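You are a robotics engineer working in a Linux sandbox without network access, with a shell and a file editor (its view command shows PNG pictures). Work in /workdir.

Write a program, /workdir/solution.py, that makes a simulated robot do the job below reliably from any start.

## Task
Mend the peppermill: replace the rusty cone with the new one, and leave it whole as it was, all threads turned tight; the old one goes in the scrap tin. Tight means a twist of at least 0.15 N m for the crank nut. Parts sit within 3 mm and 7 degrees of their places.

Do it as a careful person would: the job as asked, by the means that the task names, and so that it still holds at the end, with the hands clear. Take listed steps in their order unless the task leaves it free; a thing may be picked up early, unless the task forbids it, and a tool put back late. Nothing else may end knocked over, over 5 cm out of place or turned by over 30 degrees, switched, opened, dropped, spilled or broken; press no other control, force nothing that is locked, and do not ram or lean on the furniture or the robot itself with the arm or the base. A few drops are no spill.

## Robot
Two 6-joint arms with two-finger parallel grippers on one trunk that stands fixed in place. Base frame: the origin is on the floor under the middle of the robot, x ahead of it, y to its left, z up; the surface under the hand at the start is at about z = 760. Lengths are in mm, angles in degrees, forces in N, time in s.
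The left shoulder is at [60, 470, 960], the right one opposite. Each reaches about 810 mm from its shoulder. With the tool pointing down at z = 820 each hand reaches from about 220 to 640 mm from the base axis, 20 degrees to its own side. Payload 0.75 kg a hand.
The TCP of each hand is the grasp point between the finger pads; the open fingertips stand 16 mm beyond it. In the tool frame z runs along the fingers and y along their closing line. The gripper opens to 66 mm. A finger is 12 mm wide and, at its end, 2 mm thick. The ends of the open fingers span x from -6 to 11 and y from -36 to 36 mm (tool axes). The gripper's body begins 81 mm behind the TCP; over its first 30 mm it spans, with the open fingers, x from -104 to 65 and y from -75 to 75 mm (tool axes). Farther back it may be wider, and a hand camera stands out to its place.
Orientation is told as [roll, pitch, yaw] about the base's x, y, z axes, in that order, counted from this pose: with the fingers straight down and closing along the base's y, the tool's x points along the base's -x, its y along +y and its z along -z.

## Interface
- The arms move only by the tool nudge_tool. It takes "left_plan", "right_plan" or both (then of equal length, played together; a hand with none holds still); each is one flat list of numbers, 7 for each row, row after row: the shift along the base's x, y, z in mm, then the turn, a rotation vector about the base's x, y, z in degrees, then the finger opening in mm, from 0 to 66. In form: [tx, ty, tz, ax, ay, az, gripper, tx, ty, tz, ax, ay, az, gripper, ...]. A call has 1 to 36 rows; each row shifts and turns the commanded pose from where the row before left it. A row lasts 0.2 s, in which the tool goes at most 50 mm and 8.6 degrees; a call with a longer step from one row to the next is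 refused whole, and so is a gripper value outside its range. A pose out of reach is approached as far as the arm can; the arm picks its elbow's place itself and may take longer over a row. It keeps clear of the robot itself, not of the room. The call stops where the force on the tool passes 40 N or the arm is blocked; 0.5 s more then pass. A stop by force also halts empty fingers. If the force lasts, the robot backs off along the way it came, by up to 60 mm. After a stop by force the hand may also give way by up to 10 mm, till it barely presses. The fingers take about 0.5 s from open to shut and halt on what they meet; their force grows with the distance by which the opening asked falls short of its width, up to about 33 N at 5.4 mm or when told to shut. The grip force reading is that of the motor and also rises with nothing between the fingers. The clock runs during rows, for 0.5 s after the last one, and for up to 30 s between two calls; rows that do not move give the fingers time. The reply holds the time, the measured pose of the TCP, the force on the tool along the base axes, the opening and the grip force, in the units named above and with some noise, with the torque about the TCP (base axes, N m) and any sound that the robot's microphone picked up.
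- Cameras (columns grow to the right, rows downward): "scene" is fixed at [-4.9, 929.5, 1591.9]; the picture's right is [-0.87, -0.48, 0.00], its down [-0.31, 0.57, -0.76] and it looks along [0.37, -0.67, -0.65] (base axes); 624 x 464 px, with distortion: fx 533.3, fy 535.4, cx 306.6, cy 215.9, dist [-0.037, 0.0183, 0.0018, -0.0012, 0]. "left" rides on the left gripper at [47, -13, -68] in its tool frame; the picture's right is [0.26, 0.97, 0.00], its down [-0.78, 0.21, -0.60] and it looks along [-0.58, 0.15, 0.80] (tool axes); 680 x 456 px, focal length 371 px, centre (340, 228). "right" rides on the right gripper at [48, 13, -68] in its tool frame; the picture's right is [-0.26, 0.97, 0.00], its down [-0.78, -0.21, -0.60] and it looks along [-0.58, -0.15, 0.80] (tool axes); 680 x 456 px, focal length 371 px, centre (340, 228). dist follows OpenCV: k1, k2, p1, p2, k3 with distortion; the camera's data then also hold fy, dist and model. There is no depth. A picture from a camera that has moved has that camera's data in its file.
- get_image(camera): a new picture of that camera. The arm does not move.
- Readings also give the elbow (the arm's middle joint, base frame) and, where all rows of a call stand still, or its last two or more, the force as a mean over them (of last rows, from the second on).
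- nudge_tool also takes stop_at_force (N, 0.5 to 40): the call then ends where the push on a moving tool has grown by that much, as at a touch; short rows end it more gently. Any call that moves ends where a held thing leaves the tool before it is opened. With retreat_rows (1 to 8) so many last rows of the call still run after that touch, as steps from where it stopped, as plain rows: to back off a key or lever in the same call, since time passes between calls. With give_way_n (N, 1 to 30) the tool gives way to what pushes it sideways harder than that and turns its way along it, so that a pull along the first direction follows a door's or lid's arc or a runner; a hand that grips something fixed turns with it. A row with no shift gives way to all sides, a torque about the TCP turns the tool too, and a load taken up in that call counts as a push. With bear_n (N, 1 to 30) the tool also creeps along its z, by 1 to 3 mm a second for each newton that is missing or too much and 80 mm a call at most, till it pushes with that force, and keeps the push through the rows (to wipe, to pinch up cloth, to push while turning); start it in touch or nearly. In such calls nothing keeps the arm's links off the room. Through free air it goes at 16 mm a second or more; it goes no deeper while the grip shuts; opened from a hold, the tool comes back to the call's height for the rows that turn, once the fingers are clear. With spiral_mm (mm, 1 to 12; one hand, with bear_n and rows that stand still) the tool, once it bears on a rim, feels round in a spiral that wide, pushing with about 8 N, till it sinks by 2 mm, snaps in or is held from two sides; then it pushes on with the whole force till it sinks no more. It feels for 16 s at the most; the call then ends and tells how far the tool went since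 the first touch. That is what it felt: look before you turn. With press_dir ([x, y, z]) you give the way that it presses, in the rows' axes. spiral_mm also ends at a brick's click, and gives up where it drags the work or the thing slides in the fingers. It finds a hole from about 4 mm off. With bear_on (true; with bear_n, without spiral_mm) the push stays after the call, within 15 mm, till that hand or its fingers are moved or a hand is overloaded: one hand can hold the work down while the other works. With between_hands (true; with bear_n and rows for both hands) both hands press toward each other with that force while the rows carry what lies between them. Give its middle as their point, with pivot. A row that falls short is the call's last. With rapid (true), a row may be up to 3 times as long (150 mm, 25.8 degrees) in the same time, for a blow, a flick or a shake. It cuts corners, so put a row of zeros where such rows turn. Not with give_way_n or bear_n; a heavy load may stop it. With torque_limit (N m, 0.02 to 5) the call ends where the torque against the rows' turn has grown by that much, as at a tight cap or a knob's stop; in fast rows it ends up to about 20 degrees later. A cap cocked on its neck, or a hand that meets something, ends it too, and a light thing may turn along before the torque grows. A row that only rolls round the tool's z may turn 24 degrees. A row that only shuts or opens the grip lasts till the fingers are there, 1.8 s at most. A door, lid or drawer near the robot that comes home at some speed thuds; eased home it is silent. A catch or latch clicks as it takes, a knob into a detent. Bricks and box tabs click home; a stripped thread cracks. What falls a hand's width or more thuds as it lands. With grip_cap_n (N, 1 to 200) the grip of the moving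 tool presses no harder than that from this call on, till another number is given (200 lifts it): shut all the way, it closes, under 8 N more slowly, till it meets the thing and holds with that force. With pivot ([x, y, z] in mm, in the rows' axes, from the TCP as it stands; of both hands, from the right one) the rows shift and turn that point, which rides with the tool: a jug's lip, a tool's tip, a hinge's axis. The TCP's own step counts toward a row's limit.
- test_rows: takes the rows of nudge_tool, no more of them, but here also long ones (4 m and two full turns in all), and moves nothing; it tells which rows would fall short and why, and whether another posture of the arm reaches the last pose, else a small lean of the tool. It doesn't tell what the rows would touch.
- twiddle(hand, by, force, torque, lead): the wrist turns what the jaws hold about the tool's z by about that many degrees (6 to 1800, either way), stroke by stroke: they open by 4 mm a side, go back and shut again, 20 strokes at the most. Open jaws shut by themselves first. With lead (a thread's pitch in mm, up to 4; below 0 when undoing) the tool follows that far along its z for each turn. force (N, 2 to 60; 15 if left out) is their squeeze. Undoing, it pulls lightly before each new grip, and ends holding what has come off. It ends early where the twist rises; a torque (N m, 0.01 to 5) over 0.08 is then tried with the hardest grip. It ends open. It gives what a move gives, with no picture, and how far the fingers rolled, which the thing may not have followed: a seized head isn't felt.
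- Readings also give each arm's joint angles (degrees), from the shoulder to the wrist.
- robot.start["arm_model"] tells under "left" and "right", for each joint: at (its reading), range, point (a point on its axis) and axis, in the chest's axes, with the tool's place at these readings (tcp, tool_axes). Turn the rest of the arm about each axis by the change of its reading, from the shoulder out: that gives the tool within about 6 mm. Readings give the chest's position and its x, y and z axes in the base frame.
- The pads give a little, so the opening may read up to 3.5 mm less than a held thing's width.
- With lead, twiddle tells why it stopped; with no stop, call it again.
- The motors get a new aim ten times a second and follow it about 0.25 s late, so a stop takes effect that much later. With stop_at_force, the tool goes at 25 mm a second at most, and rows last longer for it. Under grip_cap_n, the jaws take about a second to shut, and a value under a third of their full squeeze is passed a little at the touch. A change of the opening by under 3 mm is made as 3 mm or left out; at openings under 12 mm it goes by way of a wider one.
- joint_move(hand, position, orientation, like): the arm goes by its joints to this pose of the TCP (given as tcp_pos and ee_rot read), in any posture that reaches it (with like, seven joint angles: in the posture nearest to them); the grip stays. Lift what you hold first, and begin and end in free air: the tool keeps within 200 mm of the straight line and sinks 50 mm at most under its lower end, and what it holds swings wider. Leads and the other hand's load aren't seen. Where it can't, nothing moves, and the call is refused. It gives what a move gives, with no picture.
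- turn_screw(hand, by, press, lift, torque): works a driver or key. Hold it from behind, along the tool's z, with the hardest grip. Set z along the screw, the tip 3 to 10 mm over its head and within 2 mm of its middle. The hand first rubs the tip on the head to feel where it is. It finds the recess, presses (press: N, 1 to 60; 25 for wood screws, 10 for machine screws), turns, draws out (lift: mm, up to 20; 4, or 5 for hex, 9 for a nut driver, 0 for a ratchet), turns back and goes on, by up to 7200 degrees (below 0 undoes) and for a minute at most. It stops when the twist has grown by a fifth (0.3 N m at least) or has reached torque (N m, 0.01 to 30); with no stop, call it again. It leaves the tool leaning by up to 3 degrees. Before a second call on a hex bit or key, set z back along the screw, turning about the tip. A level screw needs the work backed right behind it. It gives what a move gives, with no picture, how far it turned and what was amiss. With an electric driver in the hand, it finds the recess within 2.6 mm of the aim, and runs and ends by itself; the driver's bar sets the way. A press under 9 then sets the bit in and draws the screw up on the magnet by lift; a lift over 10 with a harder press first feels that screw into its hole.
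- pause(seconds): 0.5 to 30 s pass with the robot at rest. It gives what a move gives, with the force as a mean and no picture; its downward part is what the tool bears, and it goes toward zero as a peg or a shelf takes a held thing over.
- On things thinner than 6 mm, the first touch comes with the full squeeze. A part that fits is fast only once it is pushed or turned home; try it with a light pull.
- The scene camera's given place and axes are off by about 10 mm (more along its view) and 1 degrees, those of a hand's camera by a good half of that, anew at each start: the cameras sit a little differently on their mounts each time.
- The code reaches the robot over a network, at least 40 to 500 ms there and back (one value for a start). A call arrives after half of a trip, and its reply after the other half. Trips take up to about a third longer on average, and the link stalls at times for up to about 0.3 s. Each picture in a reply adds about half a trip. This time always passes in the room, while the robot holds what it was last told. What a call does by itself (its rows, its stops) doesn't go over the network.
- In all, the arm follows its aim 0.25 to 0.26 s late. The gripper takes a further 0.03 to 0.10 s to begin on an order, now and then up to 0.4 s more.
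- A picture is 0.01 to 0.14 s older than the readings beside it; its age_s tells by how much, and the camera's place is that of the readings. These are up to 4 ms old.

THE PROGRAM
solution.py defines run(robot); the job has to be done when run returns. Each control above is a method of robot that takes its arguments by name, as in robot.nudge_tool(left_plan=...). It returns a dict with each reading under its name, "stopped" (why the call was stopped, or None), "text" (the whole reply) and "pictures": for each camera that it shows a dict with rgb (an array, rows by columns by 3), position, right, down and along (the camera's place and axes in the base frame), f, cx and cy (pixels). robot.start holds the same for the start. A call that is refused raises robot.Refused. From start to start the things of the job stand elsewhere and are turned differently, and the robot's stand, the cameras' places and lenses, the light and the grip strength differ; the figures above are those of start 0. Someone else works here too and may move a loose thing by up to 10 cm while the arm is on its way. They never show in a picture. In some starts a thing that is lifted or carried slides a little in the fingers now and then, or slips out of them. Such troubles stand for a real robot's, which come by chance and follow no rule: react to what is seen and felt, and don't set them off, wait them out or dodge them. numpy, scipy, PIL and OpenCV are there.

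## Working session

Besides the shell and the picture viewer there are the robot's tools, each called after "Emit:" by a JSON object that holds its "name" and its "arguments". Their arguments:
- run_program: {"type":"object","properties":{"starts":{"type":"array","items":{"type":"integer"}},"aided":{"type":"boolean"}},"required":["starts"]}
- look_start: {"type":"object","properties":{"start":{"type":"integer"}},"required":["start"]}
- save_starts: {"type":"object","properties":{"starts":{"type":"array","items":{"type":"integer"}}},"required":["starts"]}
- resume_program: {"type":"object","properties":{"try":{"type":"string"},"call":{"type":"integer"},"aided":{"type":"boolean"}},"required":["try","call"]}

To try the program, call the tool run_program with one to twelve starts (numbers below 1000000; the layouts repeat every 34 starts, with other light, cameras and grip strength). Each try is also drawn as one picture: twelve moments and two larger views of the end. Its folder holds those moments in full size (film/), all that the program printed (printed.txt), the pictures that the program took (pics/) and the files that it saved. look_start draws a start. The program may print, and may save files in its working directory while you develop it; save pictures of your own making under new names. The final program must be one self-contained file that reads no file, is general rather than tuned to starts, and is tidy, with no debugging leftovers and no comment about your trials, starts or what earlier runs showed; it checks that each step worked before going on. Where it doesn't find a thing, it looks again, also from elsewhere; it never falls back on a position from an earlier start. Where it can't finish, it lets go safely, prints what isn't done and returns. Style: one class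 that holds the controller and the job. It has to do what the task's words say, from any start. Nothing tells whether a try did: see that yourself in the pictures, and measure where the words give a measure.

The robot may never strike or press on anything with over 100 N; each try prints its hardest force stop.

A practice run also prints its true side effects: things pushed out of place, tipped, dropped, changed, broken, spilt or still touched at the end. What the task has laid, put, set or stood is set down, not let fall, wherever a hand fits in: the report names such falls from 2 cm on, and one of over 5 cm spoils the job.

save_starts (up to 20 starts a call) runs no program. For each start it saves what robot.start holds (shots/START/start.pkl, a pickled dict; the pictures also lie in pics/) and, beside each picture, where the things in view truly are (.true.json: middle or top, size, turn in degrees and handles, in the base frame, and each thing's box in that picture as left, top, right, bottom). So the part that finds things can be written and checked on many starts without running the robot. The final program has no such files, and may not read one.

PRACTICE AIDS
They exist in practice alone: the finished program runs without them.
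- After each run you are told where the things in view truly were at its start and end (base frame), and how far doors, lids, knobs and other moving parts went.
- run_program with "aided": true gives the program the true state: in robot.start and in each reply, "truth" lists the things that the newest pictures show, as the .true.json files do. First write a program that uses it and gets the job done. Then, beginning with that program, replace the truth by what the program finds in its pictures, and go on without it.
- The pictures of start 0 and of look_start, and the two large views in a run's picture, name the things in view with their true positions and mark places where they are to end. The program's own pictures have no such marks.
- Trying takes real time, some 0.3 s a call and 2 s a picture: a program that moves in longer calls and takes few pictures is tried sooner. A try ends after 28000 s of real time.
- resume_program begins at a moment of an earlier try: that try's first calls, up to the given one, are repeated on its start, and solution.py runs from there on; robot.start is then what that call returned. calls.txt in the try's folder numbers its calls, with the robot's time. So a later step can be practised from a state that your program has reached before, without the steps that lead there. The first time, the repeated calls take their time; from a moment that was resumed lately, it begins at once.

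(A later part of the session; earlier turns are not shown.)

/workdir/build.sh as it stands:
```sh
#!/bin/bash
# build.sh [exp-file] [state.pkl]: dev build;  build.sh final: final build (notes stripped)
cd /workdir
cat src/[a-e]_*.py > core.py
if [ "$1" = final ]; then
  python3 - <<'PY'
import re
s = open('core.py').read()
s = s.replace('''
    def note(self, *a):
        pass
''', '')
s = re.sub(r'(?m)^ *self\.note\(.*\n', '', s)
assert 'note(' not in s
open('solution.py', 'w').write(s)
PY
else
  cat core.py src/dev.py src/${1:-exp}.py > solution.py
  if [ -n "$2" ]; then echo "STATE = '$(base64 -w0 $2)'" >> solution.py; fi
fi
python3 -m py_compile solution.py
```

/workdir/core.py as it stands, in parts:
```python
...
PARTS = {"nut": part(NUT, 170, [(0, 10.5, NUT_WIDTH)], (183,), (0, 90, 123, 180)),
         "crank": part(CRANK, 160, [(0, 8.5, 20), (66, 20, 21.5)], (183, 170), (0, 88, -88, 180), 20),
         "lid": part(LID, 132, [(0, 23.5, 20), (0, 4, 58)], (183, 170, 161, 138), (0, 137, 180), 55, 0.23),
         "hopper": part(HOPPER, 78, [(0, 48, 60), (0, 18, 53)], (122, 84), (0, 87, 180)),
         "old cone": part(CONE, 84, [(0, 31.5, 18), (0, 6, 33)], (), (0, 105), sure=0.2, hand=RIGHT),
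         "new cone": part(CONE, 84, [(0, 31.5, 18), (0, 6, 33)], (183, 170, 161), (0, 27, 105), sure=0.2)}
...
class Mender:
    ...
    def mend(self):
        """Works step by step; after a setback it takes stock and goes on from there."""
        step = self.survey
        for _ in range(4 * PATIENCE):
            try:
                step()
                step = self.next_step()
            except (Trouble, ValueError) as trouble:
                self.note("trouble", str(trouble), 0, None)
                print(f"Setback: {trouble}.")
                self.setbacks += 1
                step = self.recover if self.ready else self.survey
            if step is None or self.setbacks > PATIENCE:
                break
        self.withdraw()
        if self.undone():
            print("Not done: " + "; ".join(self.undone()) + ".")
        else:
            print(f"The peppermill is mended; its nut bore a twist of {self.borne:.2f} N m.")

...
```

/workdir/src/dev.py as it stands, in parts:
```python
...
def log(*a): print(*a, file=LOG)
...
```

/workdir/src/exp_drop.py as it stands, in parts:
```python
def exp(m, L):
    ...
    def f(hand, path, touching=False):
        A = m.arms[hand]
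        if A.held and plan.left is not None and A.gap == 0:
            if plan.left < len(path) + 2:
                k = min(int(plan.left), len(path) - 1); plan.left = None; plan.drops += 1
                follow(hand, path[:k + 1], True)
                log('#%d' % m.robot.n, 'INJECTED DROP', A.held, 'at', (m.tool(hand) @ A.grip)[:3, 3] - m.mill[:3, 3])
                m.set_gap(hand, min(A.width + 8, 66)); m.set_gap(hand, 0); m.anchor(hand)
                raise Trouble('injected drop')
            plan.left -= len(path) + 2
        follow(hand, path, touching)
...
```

```bash
cd /workdir; grep -v "^#.* mill\|hover\|saved" runs/052_start177/log.txt | cut -c1-150 | head -90
```

```text
#225 examine nut 0.70 [275.8 499.9 780.6] yaw 179 tilt 177
#230 examine nut 0.71 [275.8 499.8 780. ] yaw 0 tilt 177
#246 closed nut 0.00 err [-2.2  0.2  0.1  0.1  0.7 -0. ] F [-1.6, 0.1, -1.1] gap 21.5
#248 grip nut 0.57 [-0.6  0.5 -1.6 -3.4  9.4 -2.3]
   closing line to axis -0.04 lean 144
#250 grip nut 0.48 [-0.7  1.4 -1.1 -1.7  0.3  0.9]
#253 down nut 0.00 err [ 0.8 -0.  -1.2 -0.2 -0.1 -0.1] F [1.2, 0.1, 3.1] gap 21.5
#261 examine nut 0.53 [283.3 484.1 771.3] yaw -164 tilt 93
#266 examine nut 0.56 [283.2 484.3 770.7] yaw -165 tilt 91
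#276 closed nut 0.00 err [ 0.1 -0.6  0.1 -0.2  0.1 -0. ] F [-0.6, 0.3, 1.6] gap 19.4
#278 grip nut 0.58 [  5.2   0.1   1.2 -13.3  25.5  15.7]
   closing line to axis 0.97 lean 93
#280 grip nut 0.65 [ 0.1 -0.2 -0.1 -0.  -0.4  0.7]
#283 down nut 0.00 err [ 0.7  0.7  1.4  0.3 -0.2  0. ] F [-2.2, 0.8, 15.3] gap 19.4
#291 examine nut 0.56 [268.4 501.1 770.1] yaw 88 tilt 87
#296 examine nut 0.58 [268.3 501.  770.7] yaw 88 tilt 88
#304 closed nut 0.00 err [-1.9 -0.3 -1.4 -0.2  0.4 -0.1] F [-2.5, -0.3, 1.2] gap 21.5
#306 grip nut 0.23 [-7.5  4.5 -4.7 -0.1 -3.8 -0.5]
   closing line to axis -0.44 lean 88
#308 grip nut 0.26 [ 4.   8.  -2.1  8.7 -2.9 -3.6]
#314 down nut -0.67 err [ 2.6  0.8 -0.7  0.2 -0.7  0.2] F [-2.5, 1.2, 18.4] gap 21.5
#322 examine nut 0.51 [283.3 526.3 770.6] yaw -17 tilt 92
#327 examine nut 0.53 [282.9 526.4 771.7] yaw -18 tilt 93
#335 closed nut 0.00 err [-0.2  0.2 -0.9 -0.1  0.3 -0.6] F [-2.7, 0.0, 1.2] gap 18.3
#337 grip nut 0.29 [ 6.5 -6.9  0.1 20.9  7.5 -2.9]
   closing line to axis -0.72 lean 102
#340 grip nut 0.31 [ -6.6   8.3  -1.4 -17.4  -0.1  -4.8]
#344 down nut 0.00 err [ 1.5 -1.1 -1.   0.  -0.1 -0.5] F [-0.7, -0.4, 2.9] gap 18.3
#352 examine nut 0.54 [272.4 500.2 770.1] yaw 126 tilt 86
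#357 examine nut 0.55 [272.4 500.3 770. ] yaw 125 tilt 86
#365 closed nut 0.00 err [-0.3 -0.4 -0.3  0.  -0.2  0.3] F [2.0, 1.7, 0.6] gap 21.2
#367 grip nut 0.22 [  1.9   3.9  -1.1 -15.4   8.4   6.1]
   closing line to axis -0.41 lean 85
#369 grip nut 0.34 [ 4.   0.7 -3.3 -4.5 12.3 13.1]
#372 down nut 0.00 err [ 2.   1.1  0.2  0.3 -0.6  0.3] F [0.6, 0.8, 2.8] gap 21.2
#380 examine nut 0.54 [255.2 491.6 770.9] yaw 122 tilt 88
#385 examine nut 0.52 [255.6 491.6 770.5] yaw 122 tilt 86
#393 closed nut 0.00 err [ 0.6  0.5 -1.7  0.1 -0.2 -0.5] F [0.4, 0.2, 1.1] gap 19.1
#395 grip nut 0.32 [-1.7  1.7 -6.4 30.1  1.1 -5.5]
   closing line to axis 0.84 lean 64
#397 grip nut 0.36 [-0.2  0.2 -0.3  0.1 -0.1  0.2]
#400 down nut 0.00 err [-0.4 -0.3 -1.9 -0.1 -0.  -0. ] F [-4.2, 1.1, 2.9] gap 19.1
#408 examine nut 0.51 [278.7 495.1 770.7] yaw -170 tilt 89
#413 examine nut 0.56 [278.8 494.9 770.4] yaw -171 tilt 90
#422 closed nut 0.00 err [ 0.6  0.6 -0.2  0.2 -0.2  0.3] F [0.3, 1.3, 3.6] gap 24.9
#424 grip nut 0.45 [ 0.2  1.1 -1.2  2.  -0.2 -0.4]
   closing line to axis 0.4 lean 88
#426 grip nut 0.50 [ 0.3 -0.1 -0.4 -0.5  0.1  0.2]
#429 down nut 0.00 err [ 1.  -0.1 -0.3 -0.  -0.2 -0.3] F [-2.4, 0.9, 10.2] gap 24.9
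#437 examine nut 0.57 [267.7 498.2 770.6] yaw 98 tilt 87
#442 examine nut 0.58 [267.8 498.6 770.3] yaw 99 tilt 87
#451 closed nut 0.00 err [-0.8  0.1 -1.3  0.1 -0.1 -0.1] F [0.8, 0.2, -0.2] gap 22.0
#453 grip nut 0.60 [-1.2  0.1 -1.6 -0.3  1.9  0.5]
   closing line to axis 0.01 lean 47
#455 grip nut 0.63 [-0.1  0.7 -0.   0.9  0.1  0. ]
#458 down nut 0.00 err [ 0.3 -1.  -0.2 -0.2 -0.1 -0.3] F [-0.9, -0.9, 4.9] gap 22.0
#467 examine nut 0.50 [277.8 497.8 758.2] yaw -179 tilt 1
UPRIGHT after 8
```

```bash
cd /workdir; python3 - <<'E'
import sys,re,glob,collections; sys.path[:0]=['.','tools']
from core import *
H={}
for f in sorted(glob.glob('runs/0[34]*/log.txt')):
    seen=set()
    for l in open(f):
        x=re.match(r'#(\d+) hover (.*?) (\d\.\d\d) \[(.*)\] yaw .* tilt (\d+)',l)
        if x and int(x[5])>=8 and float(x[3])>PARTS[x[2]].sure:
            key=(x[2],int(round(int(x[5])/10)*10))
            if key not in seen: seen.add(key); H.setdefault(x[2],collections.Counter())[key[1]]+=1
for n,h in H.items(): print(n,sorted(h.items()))
E
for f in $(grep -l "was not found" runs/0[34]*/printed.txt); do echo -n "$(dirname $f | cut -c6-) "; grep "was not found" $f | sort | uniq -c | tr '\n' ' ' | sed 's/Setback: //g; s/  */ /g'; tail -1 $f | cut -c1-30; done
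```

```text
new cone [(20, 4), (30, 16), (40, 1), (100, 10), (110, 4)]
hopper [(80, 6), (90, 1), (160, 1), (180, 1)]
crank [(90, 7), (160, 2)]
old cone [(100, 2), (110, 1)]
lid [(10, 1), (140, 1), (180, 1)]
nut [(20, 1), (90, 1)]
032_start0  5 the tin was not found. EXC
032_start10  9 the tin was not found. EXC
032_start2  1 the tin was not found. EXC
032_start9  14 the crank was not found. EXC
035_start38  15 the new cone was not found. Not done: the old cone is not 
037_start28  11 the new cone was not found. EXC
037_start29  4 the hopper was not found. EXC
038_start10  3 the crank was not found. The peppermill is mended.
038_start32  12 the crank was not found. EXC
039_start36  10 the hopper was not found. EXC
039_start40  8 the hopper was not found. EXC
040_start43  13 the hopper was not found. EXC
040_start61  13 the crank was not found. EXC
040_start66  1 the lid was not found. EXC
```

```bash
cd /workdir; ./build.sh; cat src/exp.py
```

```text
def exp(m, L):
    m.mend(); m.truth(*m.robot.T); m.save('end')
```

Emit:
{"name": "run_program", "arguments": {"starts": [177,112,117,123,137,102]}}

```text
start 177: the program ran to its end; ended at 1262 s after 691 calls; force stops 0; side effects: none; picture: runs/053_start177/film.png
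truly, at the start (base frame, mm): peppermill middle [393.0, 119.0, 851.0], turned -63.0 degrees; new cone middle [361.0, 359.0, 789.0], turned 61.0 degrees; brass hopper middle [398.0, 122.0, 868.0], turned -63.0 degrees; hopper lid middle [398.0, 122.0, 906.0], turned -63.0 degrees; mill crank middle [413.0, 92.0, 938.0], turned -63.0 degrees; crank nut middle [398.0, 122.0, 940.0], turned -63.0 degrees; scrap top [427.0, -130.0, 764.0], turned -70.0 degrees; scrap tin middle [427.0, -130.0, 772.0], turned -70.0 degrees; spares board middle [390.0, 378.0, 771.0], turned -68.0 degrees
truly, at the end (base frame, mm): peppermill middle [393.0, 126.0, 851.0], turned -66.0 degrees; brass hopper middle [399.0, 128.0, 868.0], turned -64.0 degrees; hopper lid middle [399.0, 128.0, 906.0], turned -81.0 degrees; mill crank middle [410.0, 97.0, 938.0], turned -70.0 degrees; crank nut middle [398.0, 128.0, 940.0], turned 87.0 degrees; rusty cone middle [429.0, -127.0, 783.0], turned -24.0 degrees; scrap top [427.0, -130.0, 764.0], turned -70.0 degrees; spares board middle [390.0, 378.0, 771.0], turned -68.0 degrees; scrap tin middle [427.0, -130.0, 772.0], turned -70.0 degrees
The peppermill is mended; its nut bore a twist of 0.33 N m.

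start 112: the program ran to its end; ended at 1537 s after 867 calls; force stops 0; side effects: none; picture: runs/053_start112/film.png
truly, at the start (base frame, mm): peppermill middle [430.0, 145.0, 851.0], turned -100.0 degrees; new cone middle [395.0, 318.0, 789.0], turned -71.0 degrees; brass hopper middle [436.0, 144.0, 868.0], turned -100.0 degrees; hopper lid middle [436.0, 144.0, 906.0], turned -100.0 degrees; mill crank middle [430.0, 111.0, 938.0], turned -100.0 degrees; crank nut middle [436.0, 144.0, 940.0], turned -100.0 degrees; scrap top [419.0, -100.0, 764.0], turned -114.0 degrees; scrap tin middle [419.0, -100.0, 772.0], turned -114.0 degrees; spares board middle [373.0, 363.0, 771.0], turned -84.0 degrees
truly, at the end (base frame, mm): peppermill middle [431.0, 147.0, 851.0], turned -102.0 degrees; brass hopper middle [438.0, 146.0, 868.0], turned -102.0 degrees; hopper lid middle [438.0, 146.0, 906.0], turned -101.0 degrees; mill crank middle [429.0, 114.0, 938.0], turned -105.0 degrees; crank nut middle [437.0, 146.0, 940.0], turned 144.0 degrees; rusty cone middle [421.0, -102.0, 783.0], turned -154.0 degrees; scrap top [419.0, -100.0, 764.0], turned -114.0 degrees; spares board middle [373.0, 363.0, 771.0], turned -84.0 degrees; scrap tin middle [419.0, -100.0, 772.0], turned -114.0 degrees
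truly, parts that move: nutcracker lever turns from 0 (shut) to 100 (open) degrees: 100 at the start, 100 to 100 on the way, 100 at the end
Setback: stopped in row 5 (left hand): the held thing left the tool; the commanded pose is now the measured one.
Setback: stopped in row 4 (left hand): the held thing left the tool; the commanded pose is now the measured one.
The peppermill is mended; its nut bore a twist of 0.31 N m.

start 117: the program ran to its end; ended at 1406 s after 756 calls; force stops 0; side effects: none; picture: runs/053_start117/film.png
truly, at the start (base frame, mm): peppermill middle [387.0, 68.0, 851.0], turned -117.0 degrees; new cone middle [355.0, 406.0, 789.0], turned 167.0 degrees; brass hopper middle [392.0, 65.0, 868.0], turned -117.0 degrees; hopper lid middle [392.0, 65.0, 906.0], turned -117.0 degrees; mill crank middle [377.0, 35.0, 938.0], turned -117.0 degrees; crank nut middle [392.0, 65.0, 940.0], turned -117.0 degrees; scrap top [402.0, -136.0, 764.0], turned -93.0 degrees; scrap tin middle [402.0, -136.0, 772.0], turned -93.0 degrees; spares board middle [396.0, 402.0, 771.0], turned -124.0 degrees
truly, at the end (base frame, mm): peppermill middle [388.0, 78.0, 851.0], turned -118.0 degrees; brass hopper middle [394.0, 75.0, 868.0], turned -130.0 degrees; hopper lid middle [394.0, 75.0, 906.0], turned -122.0 degrees; mill crank middle [376.0, 47.0, 938.0], turned -122.0 degrees; crank nut middle [394.0, 75.0, 940.0], turned 68.0 degrees; rusty cone middle [405.0, -136.0, 783.0], turned -156.0 degrees; scrap top [402.0, -136.0, 764.0], turned -93.0 degrees; spares board middle [396.0, 401.0, 771.0], turned -124.0 degrees; scrap tin middle [402.0, -136.0, 772.0], turned -93.0 degrees
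The peppermill is mended; its nut bore a twist of 0.35 N m.

start 123: the program ran to its end; ended at 1243 s after 697 calls; force stops 0; side effects: none; picture: runs/053_start123/film.png
truly, at the start (base frame, mm): peppermill middle [374.0, 103.0, 851.0], turned -100.0 degrees; new cone middle [426.0, 274.0, 789.0], turned -4.0 degrees; brass hopper middle [380.0, 102.0, 868.0], turned -100.0 degrees; hopper lid middle [380.0, 102.0, 906.0], turned -100.0 degrees; mill crank middle [374.0, 69.0, 938.0], turned -100.0 degrees; crank nut middle [380.0, 102.0, 940.0], turned -100.0 degrees; scrap top [417.0, -150.0, 764.0], turned -78.0 degrees; scrap tin middle [417.0, -150.0, 772.0], turned -78.0 degrees; spares board middle [444.0, 322.0, 771.0], turned -72.0 degrees
truly, at the end (base frame, mm): peppermill middle [375.0, 112.0, 851.0], turned -101.0 degrees; brass hopper middle [382.0, 111.0, 868.0], turned -119.0 degrees; hopper lid middle [382.0, 111.0, 906.0], turned -100.0 degrees; mill crank middle [373.0, 79.0, 938.0], turned -104.0 degrees; crank nut middle [381.0, 111.0, 940.0], turned 85.0 degrees; rusty cone middle [419.0, -152.0, 783.0], turned -131.0 degrees; scrap top [417.0, -150.0, 764.0], turned -78.0 degrees; spares board middle [444.0, 322.0, 771.0], turned -72.0 degrees; scrap tin middle [417.0, -150.0, 772.0], turned -78.0 degrees
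The peppermill is mended; its nut bore a twist of 0.32 N m.

start 137: the program ran to its end; ended at 1609 s after 794 calls; force stops 0; side effects: none; picture: runs/053_start137/film.png
truly, at the start (base frame, mm): peppermill middle [404.0, 128.0, 851.0], turned -84.0 degrees; new cone middle [467.0, 307.0, 789.0], turned 153.0 degrees; brass hopper middle [410.0, 128.0, 868.0], turned -84.0 degrees; hopper lid middle [410.0, 128.0, 906.0], turned -84.0 degrees; mill crank middle [413.0, 95.0, 938.0], turned -84.0 degrees; crank nut middle [410.0, 128.0, 940.0], turned -84.0 degrees; scrap top [465.0, -164.0, 764.0], turned -102.0 degrees; scrap tin middle [465.0, -164.0, 772.0], turned -102.0 degrees; spares board middle [445.0, 308.0, 771.0], turned -115.0 degrees
truly, at the end (base frame, mm): peppermill middle [405.0, 134.0, 851.0], turned -88.0 degrees; brass hopper middle [411.0, 134.0, 868.0], turned 49.0 degrees; hopper lid middle [411.0, 134.0, 906.0], turned -88.0 degrees; mill crank middle [410.0, 101.0, 938.0], turned -91.0 degrees; crank nut middle [411.0, 134.0, 940.0], turned 115.0 degrees; rusty cone middle [470.0, -164.0, 783.0], turned -75.0 degrees; scrap top [465.0, -164.0, 764.0], turned -102.0 degrees; spares board middle [443.0, 309.0, 771.0], turned -115.0 degrees; scrap tin middle [465.0, -164.0, 772.0], turned -102.0 degrees
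Setback: the old cone is not where it was.
Setback: stopped in row 4 (right hand): the held thing left the tool; the commanded pose is now the measured one.
The peppermill is mended; its nut bore a twist of 0.33 N m.

start 102: the program ran to its end; ended at 1386 s after 766 calls; force stops 0; side effects: none; picture: runs/053_start102/film.png
truly, at the start (base frame, mm): peppermill middle [426.0, 93.0, 851.0], turned -118.0 degrees; new cone middle [419.0, 365.0, 789.0], turned -161.0 degrees; brass hopper middle [431.0, 90.0, 868.0], turned -118.0 degrees; hopper lid middle [431.0, 90.0, 906.0], turned -118.0 degrees; mill crank middle [415.0, 60.0, 938.0], turned -118.0 degrees; crank nut middle [431.0, 90.0, 940.0], turned -118.0 degrees; scrap top [457.0, -158.0, 764.0], turned -125.0 degrees; spares board middle [400.0, 325.0, 771.0], turned -98.0 degrees; scrap tin middle [457.0, -158.0, 772.0], turned -125.0 degrees
truly, at the end (base frame, mm): peppermill middle [420.0, 114.0, 851.0], turned -121.0 degrees; brass hopper middle [425.0, 110.0, 868.0], turned -112.0 degrees; hopper lid middle [425.0, 110.0, 906.0], turned 100.0 degrees; mill crank middle [409.0, 82.0, 938.0], turned -120.0 degrees; crank nut middle [425.0, 111.0, 940.0], turned 124.0 degrees; rusty cone middle [461.0, -159.0, 783.0], turned -156.0 degrees; scrap top [457.0, -158.0, 764.0], turned -125.0 degrees; spares board middle [400.0, 325.0, 771.0], turned -98.0 degrees; scrap tin middle [457.0, -158.0, 772.0], turned -125.0 degrees
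Setback: the old cone has slipped out of the fingers.
The peppermill is mended; its nut bore a twist of 0.35 N m.
```

```bash
cd /workdir; python3 - <<'E'
import glob,re,numpy as np,collections
for f in sorted(glob.glob('runs/053*/log.txt')):
    c=collections.Counter()
    for l in open(f):
        m=re.match(r'#(\d+) grip (.*?) (\d\.\d\d) \[(.*)\]',l)
        if m:
            d=np.array(m[4].split(),float)
            if (np.linalg.norm(d[:3])>3.5 or np.linalg.norm(d[3:5])>(12 if m[2]=='crank' else 5)) or float(m[3])<0.3: print('   ',l.strip())
        m=re.match(r'#(\d+) lowered (.*?) (\d+\.\d\d)',l)
        if m: c[m[2]]+=1
    print(f[5:-8],dict(c))
E
```

```text
    #368 grip old cone 0.40 [-0.4  0.4 -4.6  1.   0.8  0.2]
    #474 grip hopper 0.59 [-1.1  1.6 -6.4  2.   1.4 -1.8]
053_start102 {'new cone': 1, 'hopper': 2, 'lid': 1, 'crank': 1, 'nut': 1}
053_start112 {'new cone': 1, 'hopper': 1, 'lid': 1, 'crank': 4, 'nut': 1}
053_start117 {'new cone': 1, 'hopper': 1, 'lid': 1, 'crank': 1, 'nut': 1}
053_start123 {'new cone': 1, 'hopper': 1, 'lid': 1, 'crank': 1, 'nut': 1}
053_start137 {'new cone': 1, 'hopper': 1, 'lid': 1, 'crank': 2, 'nut': 1}
053_start177 {'new cone': 1, 'hopper': 1, 'lid': 1, 'crank': 1, 'nut': 1}
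```

```bash
cd /workdir; ./build.sh exp_drop
```

```text
(no output)
```

Emit:
{"name": "run_program", "arguments": {"starts": [100,101,103,105,106,108,110,113,114,115], "aided": true}}

```text
start 100: the program ran to its end; ended at 3282 s after 1375 calls; force stops 0; side effects: sm hopper on the floor; sm cone was dropped, not set down; sm worn was dropped, not set down; sm hopper was dropped, not set down; picture: runs/054_start100/film.png
truly, at the start (base frame, mm): peppermill middle [437.0, 92.0, 851.0], turned -85.0 degrees; brass hopper middle [443.0, 93.0, 868.0], turned -85.0 degrees; hopper lid middle [443.0, 93.0, 906.0], turned -85.0 degrees; mill crank middle [446.0, 59.0, 938.0], turned -85.0 degrees; crank nut middle [443.0, 93.0, 940.0], turned -85.0 degrees; scrap top [496.0, -163.0, 764.0], turned -97.0 degrees; scrap tin middle [496.0, -163.0, 772.0], turned -97.0 degrees; tea towel middle [550.0, 959.0, 761.0], its own corners [[425.0, 1195.0, 761.0], [376.0, 775.0, 761.0], [668.0, 732.0, 767.0], [718.0, 1149.0, 761.0]], 100% lying open
truly, at the end (base frame, mm): peppermill middle [435.0, 96.0, 851.0], turned -83.0 degrees; hopper lid middle [531.0, 263.0, 774.0], turned -63.0 degrees; mill crank middle [385.0, 300.0, 777.0], turned 19.0 degrees; crank nut middle [432.0, 236.0, 770.0], turned 171.0 degrees; spares board middle [462.0, 420.0, 771.0], turned -104.0 degrees; scrap tin middle [496.0, -163.0, 772.0], turned -97.0 degrees
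Setback: injected drop.
Setback: injected drop.
Setback: injected drop.
Setback: the hopper was not found.
Setback: the hopper was not found.
Setback: the hopper was not found.
Setback: the hopper was not found.
Setback: the hopper was not found.
Setback: the hopper was not found.
Setback: the hopper was not found.
Setback: the hopper was not found.
Setback: the hopper was not found.
Setback: the hopper was not found.
Setback: the hopper was not found.
Setback: the hopper was not found.
Setback: the hopper was not found.
Setback: the hopper was not found.
Setback: the hopper was not found.
Setback: the hopper was not found.
Setback: the hopper was not found.
Setback: the hopper was not found.
Not done: the hopper is not in its place; the lid is not in its place; the crank is not in its place; the nut is not in its place; the nut is not tightened.

start 101: the program ran to its end; ended at 1614 s after 879 calls; force stops 0; side effects: sm hopper was dropped, not set down; sm cone was dropped, not set down; picture: runs/054_start101/film.png
truly, at the start (base frame, mm): peppermill middle [431.0, 163.0, 851.0], turned -102.0 degrees; new cone middle [352.0, 401.0, 789.0], turned -108.0 degrees; brass hopper middle [436.0, 161.0, 868.0], turned -102.0 degrees; hopper lid middle [436.0, 161.0, 906.0], turned -102.0 degrees; mill crank middle [429.0, 129.0, 938.0], turned -102.0 degrees; crank nut middle [436.0, 161.0, 940.0], turned -102.0 degrees; scrap top [378.0, -157.0, 764.0], turned -94.0 degrees; scrap tin middle [378.0, -157.0, 772.0], turned -94.0 degrees; spares board middle [395.0, 357.0, 771.0], turned -96.0 degrees; peppermill leaflet middle [660.0, 139.0, 893.0], turned -88.0 degrees
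truly, at the end (base frame, mm): peppermill middle [430.0, 165.0, 851.0], turned -103.0 degrees; brass hopper middle [435.0, 163.0, 868.0], turned -44.0 degrees; hopper lid middle [436.0, 163.0, 906.0], turned 35.0 degrees; mill crank middle [426.0, 132.0, 938.0], turned -107.0 degrees; crank nut middle [436.0, 163.0, 940.0], turned 64.0 degrees; rusty cone middle [379.0, -155.0, 783.0], turned -155.0 degrees; scrap top [378.0, -157.0, 764.0], turned -94.0 degrees; spares board middle [395.0, 357.0, 771.0], turned -96.0 degrees; scrap tin middle [378.0, -157.0, 772.0], turned -94.0 degrees
truly, parts that move: nutcracker lever turns from 0 (shut) to 100 (open) degrees: 100 at the start, 100 to 100 on the way, 100 at the end
Setback: injected drop.
Setback: injected drop.
Setback: injected drop.
Setback: injected drop.
The peppermill is mended; its nut bore a twist of 0.31 N m.

start 103: the program ran to its end; ended at 4577 s after 1710 calls; force stops 0; side effects: sm hopper on the floor; picture: runs/054_start103/film.png
truly, at the start (base frame, mm): peppermill middle [404.0, 128.0, 851.0], turned -84.0 degrees; new cone middle [467.0, 307.0, 789.0], turned 153.0 degrees; brass hopper middle [410.0, 128.0, 868.0], turned -84.0 degrees; hopper lid middle [410.0, 128.0, 906.0], turned -84.0 degrees; mill crank middle [413.0, 95.0, 938.0], turned -84.0 degrees; crank nut middle [410.0, 128.0, 940.0], turned -84.0 degrees; scrap top [465.0, -164.0, 764.0], turned -102.0 degrees; spares board middle [445.0, 308.0, 771.0], turned -115.0 degrees; scrap tin middle [465.0, -164.0, 772.0], turned -102.0 degrees; peppermill leaflet middle [708.0, 115.0, 893.0], turned -88.0 degrees
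truly, at the end (base frame, mm): peppermill middle [402.0, 130.0, 851.0], turned -83.0 degrees; new cone middle [408.0, 131.0, 863.0], turned 131.0 degrees; mill crank middle [322.0, 332.0, 777.0], turned 18.0 degrees; crank nut middle [300.0, 349.0, 770.0], turned -38.0 degrees; rusty cone middle [472.0, -161.0, 783.0], turned -124.0 degrees; scrap top [465.0, -164.0, 764.0], turned -102.0 degrees; spares board middle [442.0, 309.0, 771.0], turned -115.0 degrees; scrap tin middle [465.0, -164.0, 772.0], turned -102.0 degrees
Setback: injected drop.
Setback: injected drop.
Setback: injected drop.
Setback: injected drop.
Setback: the hopper was not found.
Setback: the hopper was not found.
Setback: the hopper was not found.
Setback: the hopper is not where it was.
Setback: the hopper is not where it was.
Setback: the hopper is not where it was.
Setback: the hopper was not found.
Setback: the hopper was not found.
Setback: the hopper was not found.
Setback: the hopper is not where it was.
Setback: the hopper is not where it was.
Setback: the hopper is not where it was.
Setback: the hopper is not where it was.
Setback: the hopper is not where it was.
Setback: the hopper was not found.
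Setback: the hopper was not found.
Setback: the hopper was not found.
Not done: the hopper is not in its place; the lid is not in its place; the crank is not in its place; the nut is not in its place; the nut is not tightened.

start 105: the program ran to its end; ended at 2631 s after 1111 calls; force stops 0; side effects: sm worn is still touched; sm worn was dropped, not set down; picture: runs/054_start105/film.png
truly, at the start (base frame, mm): peppermill middle [359.0, 61.0, 851.0], turned -65.0 degrees; new cone middle [350.0, 351.0, 789.0], turned -43.0 degrees; brass hopper middle [365.0, 64.0, 868.0], turned -65.0 degrees; hopper lid middle [365.0, 64.0, 906.0], turned -65.0 degrees; mill crank middle [379.0, 34.0, 938.0], turned -65.0 degrees; crank nut middle [365.0, 64.0, 940.0], turned -65.0 degrees; scrap top [416.0, -183.0, 764.0], turned -79.0 degrees; spares board middle [400.0, 316.0, 771.0], turned -84.0 degrees; scrap tin middle [416.0, -183.0, 772.0], turned -79.0 degrees; peppermill leaflet middle [656.0, 98.0, 893.0], turned -94.0 degrees
truly, at the end (base frame, mm): peppermill middle [358.0, 65.0, 851.0], turned -62.0 degrees; new cone middle [350.0, 351.0, 789.0], turned -43.0 degrees; brass hopper middle [282.0, 417.0, 790.0], turned 22.0 degrees; hopper lid middle [471.0, 177.0, 774.0], turned -90.0 degrees; mill crank middle [295.0, 258.0, 777.0], turned -177.0 degrees; crank nut middle [304.0, 180.0, 770.0], turned -155.0 degrees; rusty cone middle [193.0, -27.0, 782.0], turned -72.0 degrees; scrap top [416.0, -183.0, 764.0], turned -79.0 degrees; spares board middle [400.0, 316.0, 771.0], turned -84.0 degrees; scrap tin middle [416.0, -183.0, 772.0], turned -79.0 degrees
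truly, parts that move: coffee mill crank turns from 0 (shut) to 360 (open) degrees: 0 at the start, 0 to 0 on the way, 0 at the end; nutcracker lever turns from 0 (shut) to 100 (open) degrees: 100 at the start, 100 to 100 on the way, 100 at the end
Setback: injected drop.
Setback: the old cone was not found.
Setback: the old cone was not found.
Setback: the old cone was not found.
Setback: the old cone was not found.
Setback: the old cone is not where it was.
Setback: the hand cannot get at the old cone.
Setback: injected drop.
Setback: the old cone was not found.
Setback: the old cone is not where it was.
Setback: the old cone is not where it was.
Setback: the old cone is not where it was.
Setback: the old cone is not where it was.
Setback: the old cone is not where it was.
Setback: the hand cannot get at the old cone.
Setback: the old cone is not where it was.
Setback: the old cone is not where it was.
Setback: the old cone is not where it was.
Setback: the old cone is not where it was.
Setback: the hand cannot get at the old cone.
Setback: the old cone is not where it was.
Not done: the old cone is not in the tin; the new cone is not in its place; the hopper is not in its place; the lid is not in its place; the crank is not in its place; the nut is not in its place; the nut is not tightened.

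start 106: the program ran to its end; ended at 1792 s after 922 calls; force stops 0; side effects: none; picture: runs/054_start106/film.png
truly, at the start (base frame, mm): peppermill middle [454.0, 97.0, 851.0], turned -77.0 degrees; new cone middle [419.0, 223.0, 774.0], turned 125.0 degrees; brass hopper middle [460.0, 98.0, 868.0], turned -77.0 degrees; hopper lid middle [460.0, 98.0, 906.0], turned -77.0 degrees; mill crank middle [467.0, 66.0, 938.0], turned -77.0 degrees; crank nut middle [460.0, 98.0, 940.0], turned -77.0 degrees; scrap top [533.0, -218.0, 764.0], turned -87.0 degrees; spares board middle [501.0, 281.0, 771.0], turned -76.0 degrees; scrap tin middle [533.0, -218.0, 772.0], turned -87.0 degrees
truly, at the end (base frame, mm): peppermill middle [454.0, 105.0, 851.0], turned -86.0 degrees; brass hopper middle [461.0, 106.0, 868.0], turned 167.0 degrees; hopper lid middle [461.0, 106.0, 906.0], turned -95.0 degrees; mill crank middle [460.0, 72.0, 938.0], turned -90.0 degrees; crank nut middle [460.0, 106.0, 940.0], turned 130.0 degrees; rusty cone middle [536.0, -221.0, 783.0], turned -114.0 degrees; scrap top [533.0, -218.0, 764.0], turned -87.0 degrees; spares board middle [501.0, 281.0, 771.0], turned -76.0 degrees; scrap tin middle [533.0, -218.0, 772.0], turned -87.0 degrees
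truly, parts that move: nutcracker lever turns from 0 (shut) to 100 (open) degrees: 100 at the start, 100 to 100 on the way, 100 at the end
Setback: injected drop.
Setback: injected drop.
Setback: injected drop.
Setback: injected drop.
Setback: stopped in row 5 (left hand): the held thing left the tool; the commanded pose is now the measured one.
The peppermill is mended; its nut bore a twist of 0.32 N m.

start 108: the program ran to its end; ended at 1393 s after 798 calls; force stops 0; side effects: none; picture: runs/054_start108/film.png
truly, at the start (base frame, mm): peppermill middle [331.0, 85.0, 851.0], turned -96.0 degrees; new cone middle [305.0, 269.0, 774.0], turned 41.0 degrees; brass hopper middle [337.0, 84.0, 868.0], turned -96.0 degrees; hopper lid middle [337.0, 84.0, 906.0], turned -96.0 degrees; mill crank middle [334.0, 51.0, 938.0], turned -96.0 degrees; crank nut middle [337.0, 84.0, 940.0], turned -96.0 degrees; scrap top [395.0, -211.0, 764.0], turned -101.0 degrees; spares board middle [398.0, 279.0, 771.0], turned -93.0 degrees; scrap tin middle [395.0, -211.0, 772.0], turned -101.0 degrees; peppermill leaflet middle [664.0, 57.0, 893.0], turned -93.0 degrees
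truly, at the end (base frame, mm): peppermill middle [334.0, 94.0, 851.0], turned -98.0 degrees; brass hopper middle [340.0, 93.0, 868.0], turned -94.0 degrees; hopper lid middle [340.0, 93.0, 906.0], turned -141.0 degrees; mill crank middle [333.0, 60.0, 938.0], turned -102.0 degrees; crank nut middle [340.0, 93.0, 940.0], turned -56.0 degrees; rusty cone middle [392.0, -213.0, 783.0], turned -137.0 degrees; scrap top [395.0, -211.0, 764.0], turned -101.0 degrees; scrap tin middle [395.0, -211.0, 772.0], turned -101.0 degrees; spares board middle [398.0, 279.0, 771.0], turned -93.0 degrees
Setback: stopped in row 8 (left hand): the held thing left the tool; the commanded pose is now the measured one.
Setback: injected drop.
Setback: injected drop.
Setback: the nut is not where it was.
The peppermill is mended; its nut bore a twist of 0.37 N m.

start 110: the program ran to its end; ended at 3549 s after 1424 calls; force stops 0; side effects: none; picture: runs/054_start110/film.png
truly, at the start (base frame, mm): peppermill middle [451.0, 99.0, 851.0], turned -114.0 degrees; new cone middle [501.0, 260.0, 789.0], turned 127.0 degrees; brass hopper middle [456.0, 97.0, 868.0], turned -114.0 degrees; hopper lid middle [456.0, 97.0, 906.0], turned -114.0 degrees; mill crank middle [443.0, 66.0, 938.0], turned -114.0 degrees; crank nut middle [456.0, 97.0, 940.0], turned -114.0 degrees; scrap top [517.0, -203.0, 764.0], turned -90.0 degrees; spares board middle [466.0, 270.0, 771.0], turned -78.0 degrees; scrap tin middle [517.0, -203.0, 772.0], turned -90.0 degrees
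truly, at the end (base frame, mm): peppermill middle [450.0, 95.0, 851.0], turned 2.0 degrees; rusty cone middle [520.0, -193.0, 778.0], turned -76.0 degrees; scrap top [518.0, -203.0, 764.0], turned -91.0 degrees; spares board middle [466.0, 271.0, 771.0], turned -78.0 degrees; scrap tin middle [518.0, -203.0, 772.0], turned -91.0 degrees
Setback: injected drop.
Setback: injected drop.
Setback: injected drop.
Setback: the crank was not found.
Setback: the crank was not found.
Setback: the crank was not found.
Setback: the crank was not found.
Setback: the crank was not found.
Setback: the crank was not found.
Setback: the crank was not found.
Setback: the crank was not found.
Setback: the crank was not found.
Setback: the crank was not found.
Setback: the crank was not found.
Setback: the crank was not found.
Setback: the crank was not found.
Setback: the crank was not found.
Setback: the crank was not found.
Setback: the crank was not found.
Setback: the crank was not found.
Setback: the crank was not found.
Not done: the crank is not in its place; the nut is not in its place; the nut is not tightened.

start 113: the program ran to its end; ended at 3929 s after 1412 calls; force stops 0; side effects: none; picture: runs/054_start113/film.png
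truly, at the start (base frame, mm): peppermill middle [424.0, 123.0, 851.0], turned -70.0 degrees; new cone middle [466.0, 423.0, 784.0], turned -118.0 degrees; brass hopper middle [430.0, 125.0, 868.0], turned -70.0 degrees; hopper lid middle [430.0, 125.0, 906.0], turned -70.0 degrees; mill crank middle [442.0, 94.0, 938.0], turned -70.0 degrees; crank nut middle [430.0, 125.0, 940.0], turned -70.0 degrees; scrap top [484.0, -143.0, 764.0], turned -109.0 degrees; scrap tin middle [484.0, -143.0, 772.0], turned -109.0 degrees
truly, at the end (base frame, mm): peppermill middle [422.0, 128.0, 851.0], turned -66.0 degrees; new cone middle [428.0, 130.0, 863.0], turned -153.0 degrees; brass hopper middle [166.0, 98.0, 75.0], turned 124.0 degrees; hopper lid middle [537.0, 242.0, 774.0], turned -50.0 degrees; mill crank middle [365.0, 343.0, 777.0], turned 24.0 degrees; crank nut middle [409.0, 275.0, 770.0], turned 172.0 degrees; rusty cone middle [487.0, -140.0, 783.0], turned -102.0 degrees; scrap top [484.0, -143.0, 764.0], turned -109.0 degrees; spares board middle [490.0, 363.0, 771.0], turned -66.0 degrees; scrap tin middle [484.0, -143.0, 772.0], turned -109.0 degrees
Setback: injected drop.
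Setback: injected drop.
Setback: the hand cannot get at the hopper.
Setback: the hopper was not found.
Setback: the hopper was not found.
Setback: the hopper was not found.
Setback: the hopper was not found.
Setback: the hand cannot get at the hopper.
Setback: the hopper is not where it was.
Setback: the hopper is not where it was.
Setback: the hopper was not found.
Setback: the hopper was not found.
Setback: the hopper was not found.
Setback: the hopper was not found.
Setback: the hopper was not found.
Setback: the hopper was not found.
Setback: the hopper was not found.
Setback: the hopper was not found.
Setback: the hopper was not found.
Setback: the hopper was not found.
Setback: the hopper is not where it was.
Not done: the hopper is not in its place; the lid is not in its place; the crank is not in its place; the nut is not in its place; the nut is not tightened.

start 114: the program ran to its end; ended at 2031 s after 1020 calls; force stops 0; side effects: none; picture: runs/054_start114/film.png
truly, at the start (base frame, mm): peppermill middle [377.0, 153.0, 851.0], turned -105.0 degrees; new cone middle [513.0, 365.0, 785.0], turned 120.0 degrees; brass hopper middle [383.0, 151.0, 868.0], turned -105.0 degrees; hopper lid middle [383.0, 151.0, 906.0], turned -105.0 degrees; mill crank middle [375.0, 119.0, 938.0], turned -105.0 degrees; crank nut middle [383.0, 151.0, 940.0], turned -105.0 degrees; scrap top [427.0, -114.0, 764.0], turned -74.0 degrees; scrap tin middle [427.0, -114.0, 772.0], turned -74.0 degrees; spares board middle [461.0, 414.0, 771.0], turned -103.0 degrees
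truly, at the end (base frame, mm): peppermill middle [376.0, 160.0, 851.0], turned -109.0 degrees; new cone middle [273.0, 323.0, 779.0], turned -146.0 degrees; brass hopper middle [382.0, 158.0, 868.0], turned -154.0 degrees; hopper lid middle [382.0, 158.0, 906.0], turned -109.0 degrees; mill crank middle [369.0, 127.0, 938.0], turned -112.0 degrees; crank nut middle [382.0, 158.0, 940.0], turned 74.0 degrees; scrap top [428.0, -115.0, 764.0], turned -74.0 degrees; spares board middle [461.0, 414.0, 771.0], turned -103.0 degrees; scrap tin middle [428.0, -115.0, 772.0], turned -74.0 degrees
Setback: injected drop.
Setback: the new cone is not where it was.
Setback: the new cone is not where it was.
Setback: the new cone is not where it was.
Setback: injected drop.
Setback: injected drop.
Setback: something is in the way of the new cone.
Setback: injected drop.
The peppermill is mended; its nut bore a twist of 0.31 N m.

start 115: the program ran to its end; ended at 1299 s after 752 calls; force stops 0; side effects: none; picture: runs/054_start115/film.png
truly, at the start (base frame, mm): peppermill middle [398.0, 151.0, 851.0], turned -104.0 degrees; new cone middle [418.0, 362.0, 789.0], turned 66.0 degrees; brass hopper middle [404.0, 150.0, 868.0], turned -104.0 degrees; hopper lid middle [404.0, 150.0, 906.0], turned -104.0 degrees; mill crank middle [396.0, 118.0, 938.0], turned -104.0 degrees; crank nut middle [404.0, 150.0, 940.0], turned -104.0 degrees; scrap top [485.0, -133.0, 764.0], turned -66.0 degrees; scrap tin middle [485.0, -133.0, 772.0], turned -66.0 degrees
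truly, at the end (base frame, mm): peppermill middle [399.0, 158.0, 851.0], turned -108.0 degrees; brass hopper middle [404.0, 157.0, 868.0], turned -103.0 degrees; hopper lid middle [404.0, 157.0, 906.0], turned -108.0 degrees; mill crank middle [392.0, 126.0, 938.0], turned -113.0 degrees; crank nut middle [404.0, 156.0, 940.0], turned 89.0 degrees; rusty cone middle [484.0, -138.0, 783.0], turned -26.0 degrees; spares board middle [437.0, 419.0, 771.0], turned -73.0 degrees; scrap tin middle [485.0, -133.0, 772.0], turned -66.0 degrees
Setback: injected drop.
Setback: injected drop.
Setback: injected drop.
Setback: injected drop.
The peppermill is mended; its nut bore a twist of 0.32 N m.
```

```bash
cd /workdir; grep -h "INJECTED" runs/054_*/log.txt | cut -c1-70 | tr '\n' ';' | sed 's/INJECTED DROP//g; s/  */ /g'; echo; grep -E "cone|TROUBLE" runs/054_start114/log.txt | grep -v "^==" | cut -c1-135 | head -90
```

```text
#308 old cone at [-112.8 -90.4 197.3];#376 new cone at [ 23.2 203.6 209.5];#445 hopper at [-88.1 265.6 210.8];#365 new cone at [-90.9 239.2 157.6];#439 new cone at [-128.4 232. 209.1];#506 hopper at [ -43.2 -139.8 209. ];#543 hopper at [-140.1 -175.4 74.7];#206 nut at [-81.5 121.9 144.1];#282 hopper at [ -0.9 1.1 219.6];#366 old cone at [ 53.6 -297.5 25.4];#440 hopper at [ 23. 197.7 210.1];#299 old cone at [-26. -15.8 221.6];#617 nut at [-73.3 113.3 25.7];#68 new cone at [-43.2 172.8 66.6];#267 nut at [-77.5 234.1 -0.6];#399 old cone at [ 69.5 -328. 31.9];#464 new cone at [-40.4 50.7 207.3];#372 old cone at [ 60.7 -306.8 34.5];#507 crank at [124.1 98.3 69.7];#322 old cone at [ 17.3 -265.3 47. ];#403 new cone at [ 51.9 160.1 106.7];#490 lid at [ 3.2 129.7 211.5];#66 new cone at [ 4.4 299.8 42.3];#423 hopper at [-37.7 126. 210.7];#338 old cone at [ 45.9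 -267. 24.4];#489 new cone at [-40.9 121.1 208.8];#514 new cone at [-63.7 80.7 103.6];#602 new cone at [-13.7 131.6 208.8];#198 nut at [-72.3 149. 5.8];#330 old cone at [ 73.9 -293.1 29. ];#368 new cone at [ 11.1 138.3 208.2];#396 new cone at [ -3. 0.2 191.4];
#50 examine new cone 0.32 [510.1 368.  767.5] yaw 71 tilt 32
#55 examine new cone 0.34 [509.7 367.9 767.8] yaw 90 tilt 32
#58 hover new cone 0.34 [508.9 367.9 769.2] yaw 90 tilt 31
#63 closed new cone 0.00 err [ 1.5 -0.6 -0.3 -0.2 -0.7 -0.2] F [4.1, -1.8, 1.3] gap 18.4
#65 grip new cone 0.37 [ 1.9 -1.3 -1.2 -1.5  7.3 -1.4]
#67 grip new cone 0.37 [ 0.3 -0.5  0.1 -0.2 -0.6 -0.8]
#71 down new cone 0.00 err [ 0.9  0.5 -1.4  0.2 -0.1  0.1] F [-5.4, 2.2, 8.8] gap 18.4
#293 closed old cone 0.00 err [-0.4  0.3  0.9  0.3 -0.1 -0.2] F [-3.0, 2.7, 0.3] gap 16.8
#297 grip old cone 0.32 [-0.3  0.2  1.3 -0.2 -1.3  6.4]
#299 grip old cone 0.43 [-0.1  0.3 -0.4 -0.2 -0.1  0.2]
#302 down old cone 0.00 err [-0.  -1.3 -0.3 -0.2 -0.1 -0.2] F [0.9, -0.7, 2.5] gap 16.8
#316 examine old cone 0.39 [418.8   1.1 759.2] yaw 29 tilt 1
#319 hover old cone 0.36 [418.2   0.4 760.1] yaw 28 tilt 0
#332 closed old cone 0.00 err [ 0.3  0.7  3.  -0.3 -0.1  0.1] F [-8.0, -11.0, -0.1] gap 18.0
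#334 grip old cone 0.38 [-0.5 -0.4  0.1  0.  -0.7  0.6]
#336 grip old cone 0.36 [-0.  -0.1  0.3  0.  -0.3 -0.4]
#338 INJECTED DROP old cone at [  45.9 -267.    24.4]
#341 TROUBLE injected drop
#354 examine old cone 0.31 [ 432.  -108.2  763.6] yaw -1 tilt 1
#365 examine new cone 0.26 [341.9 422.5 759.9] yaw -180 tilt 0
#368 hover new cone 0.01 [341.8 421.8 759.9] yaw -180 tilt 0
#368 TROUBLE the new cone is not where it was
#377 examine new cone 0.09 [368.8 402.7 786.4] yaw 126 tilt 101
#387 examine new cone 0.32 [343.9 139.4 845.8] yaw 102 tilt 24
#390 hover new cone 0.04 [345.  141.7 845.7] yaw 102 tilt 24
#390 TROUBLE the new cone is not where it was
#399 examine new cone 0.17 [336.7 141.1 849.8] yaw -15 tilt 96
#409 examine new cone 0.25 [300.  339.1 759.7] yaw 1 tilt 1
#413 examine new cone 0.22 [369.5 128.5 853.2] yaw 177 tilt 27
#417 examine new cone 0.18 [ 414.8 -140.5  787.7] yaw -0 tilt 122
#429 examine new cone 0.30 [334.5 123.2 852.3] yaw 88 tilt 24
#432 hover new cone 0.04 [333.7 124.4 852.5] yaw 88 tilt 24
#432 TROUBLE the new cone is not where it was
#441 examine new cone 0.18 [355.2 130.4 867.4] yaw -103 tilt 110
#451 examine new cone 0.26 [ 431.7 -106.3  760.4] yaw -2 tilt 1
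#454 hover new cone 0.31 [ 431.4 -105.2  760.7] yaw -2 tilt 0
#461 closed new cone 0.00 err [ 0.4 -1.   1.8 -0.1 -0.2 -0.4] F [3.5, -6.5, -1.6] gap 16.8
#463 grip new cone 0.31 [ 1.1 -2.6  2.  -2.8 -3.2  2.1]
#466 grip new cone 0.40 [ 0.1 -0.1 -0.2  0.3  0.2 -0. ]
#469 down new cone 1.94 err [-0.1 -0.7  1.9 -0.5 -0.2  0.2] F [-5.4, 3.1, 16.4] gap 16.8
#477 examine new cone 0.37 [325.7 366.9 760.2] yaw 60 tilt 0
#480 hover new cone 0.37 [326.  366.5 760.5] yaw 60 tilt 0
#486 closed new cone 0.00 err [ 0.1 -0.4 -0.4  0.1  0.2  0.2] F [-0.2, 0.5, 1.1] gap 16.8
#488 grip new cone 0.36 [-0.8 -0.3 -0.7  0.5 -0.4 -0.8]
#489 INJECTED DROP new cone at [-40.9 121.1 208.8]
#492 TROUBLE injected drop
#503 examine new cone 0.37 [329.5 233.2 778.9] yaw 119 tilt 108
#506 hover new cone 0.33 [329.5 235.2 779.7] yaw 120 tilt 108
#511 closed new cone 0.00 err [-0.3  0.7 -0.   0.   0.1 -0. ] F [2.5, -1.7, 0.5] gap 37.6
#513 grip new cone 0.43 [ 0.3 -0.4 -1.4  1.6 -1.4  2.9]
#514 INJECTED DROP new cone at [-63.7  80.7 103.6]
#517 TROUBLE injected drop
#528 examine new cone 0.31 [322.8 223.  778.6] yaw 124 tilt 106
#531 hover new cone 0.44 [324.6 224.7 779.1] yaw 124 tilt 106
#542 closed new cone 0.00 err [ 0.1  0.5  0.5 -0.   0.   0.3] F [2.4, -1.3, 0.0] gap 37.6
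#544 grip new cone 0.40 [ 0.9  0.9 -0.8 -0.1  0.1  0.1]
#547 grip new cone 0.39 [-0.2  0.1  0.2  0.3 -0.2  0.2]
#549 down new cone 9.41 err [ 5.   2.6  9.4 -0.1 -0.9  0.4] F [1.9, 3.8, 18.4] gap 37.6
#549 TROUBLE something is in the way of the new cone
#551 grip new cone 0.38 [-0.1  0.1 -0.2  0.7 -0.5 -0.4]
#554 down new cone 1.78 err [ 1.8 -0.5  1.8 -0.3 -0.3 -0.2] F [-6.8, 1.2, 13.9] gap 37.6
#566 examine new cone 0.38 [295.  397.8 779.5] yaw 117 tilt 108
#569 hover new cone 0.36 [295.8 397.1 779. ] yaw 117 tilt 108
#574 closed new cone 0.00 err [-0.3 -0.1 -1.2 -0.1 -0.  -0.2] F [4.0, -0.5, 1.3] gap 32.4
#576 grip new cone 0.38 [ 0.4 -0.4 -0.8 -0.   0.8  0.9]
#578 grip new cone 0.30 [ 1.3  1.5  0.  -2.2  2.3 -0.9]
#583 down new cone 0.00 err [ 0.1  1.1  0.9 -0.2  0.1  0.2] F [-3.5, 1.1, 11.6] gap 32.4
#591 examine new cone 0.34 [372.  419.2 759.8] yaw -51 tilt 0
#594 hover new cone 0.35 [372.2 419.1 760. ] yaw -51 tilt 0
#599 closed new cone 0.00 err [-0.4 -0.8 -0.4 -0.1 -0.2 -0.4] F [5.4, -0.1, 1.2] gap 16.8
#601 grip new cone 0.33 [-0.6 -1.3 -0.6  0.1 -0.1  4. ]
#602 INJECTED DROP new cone at [-13.7 131.6 208.8]
#605 TROUBLE injected drop
#616 examine new cone 0.21 [380.6 299.  770.9] yaw -116 tilt 101
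#626 examine new cone 0.27 [341.7 315.3 778.1] yaw -115 tilt 100
#629 hover new cone 0.23 [341.3 316.4 779. ] yaw -115 tilt 101
#634 closed new cone 0.00 err [ 0.2 -0.1 -1.2  0.2  0.   0.2] F [1.6, -1.4, 0.4] gap 17.6
#636 grip new cone 0.23 [ 1.7  0.5 -1.3 -3.6 -4.2  0.1]
#638 grip new cone 0.44 [ -0.1   1.1  -4.8   1.1 -12.6  -0.9]
#643 down new cone 0.00 err [-0.7  0.2  0.1 -0.   0.1 -0. ] F [-6.0, 1.7, 5.3] gap 16.8
#651 examine new cone 0.36 [362.8 413.9 779.2] yaw 40 tilt 109
#654 hover new cone 0.33 [362.  414.4 779. ] yaw 39 tilt 109
#664 closed new cone 0.00 err [ 0.4 -0.4 -1.2 -0.2 -0.   0.2] F [-1.8, 0.7, 0.7] gap 18.0
#666 grip new cone 0.33 [ -2.1   2.   -1.6  -8.2 -14.7  -2.5]
#669 grip new cone 0.31 [ -2.1  -5.4   3.7 -19.3   9.1   7.2]
#672 down new cone 0.00 err [ 0.1  2.7  1.4  0.6 -0.1 -0.1] F [-3.7, 2.0, 13.2] gap 17.2
#681 examine new cone 0.29 [292.9 348.2 768.6] yaw 164 tilt 35
#685 hover new cone 0.28 [293.  348.1 768.8] yaw 166 tilt 35
#690 closed new cone 0.00 err [-0.1 -0.2  0.6  0.1 -0.1 -0.2] F [4.0, 1.0, 1.0] gap 16.8
#692 grip new cone 0.40 [-0.4  1.   0.3 -0.4 -0.1 -1. ]
```

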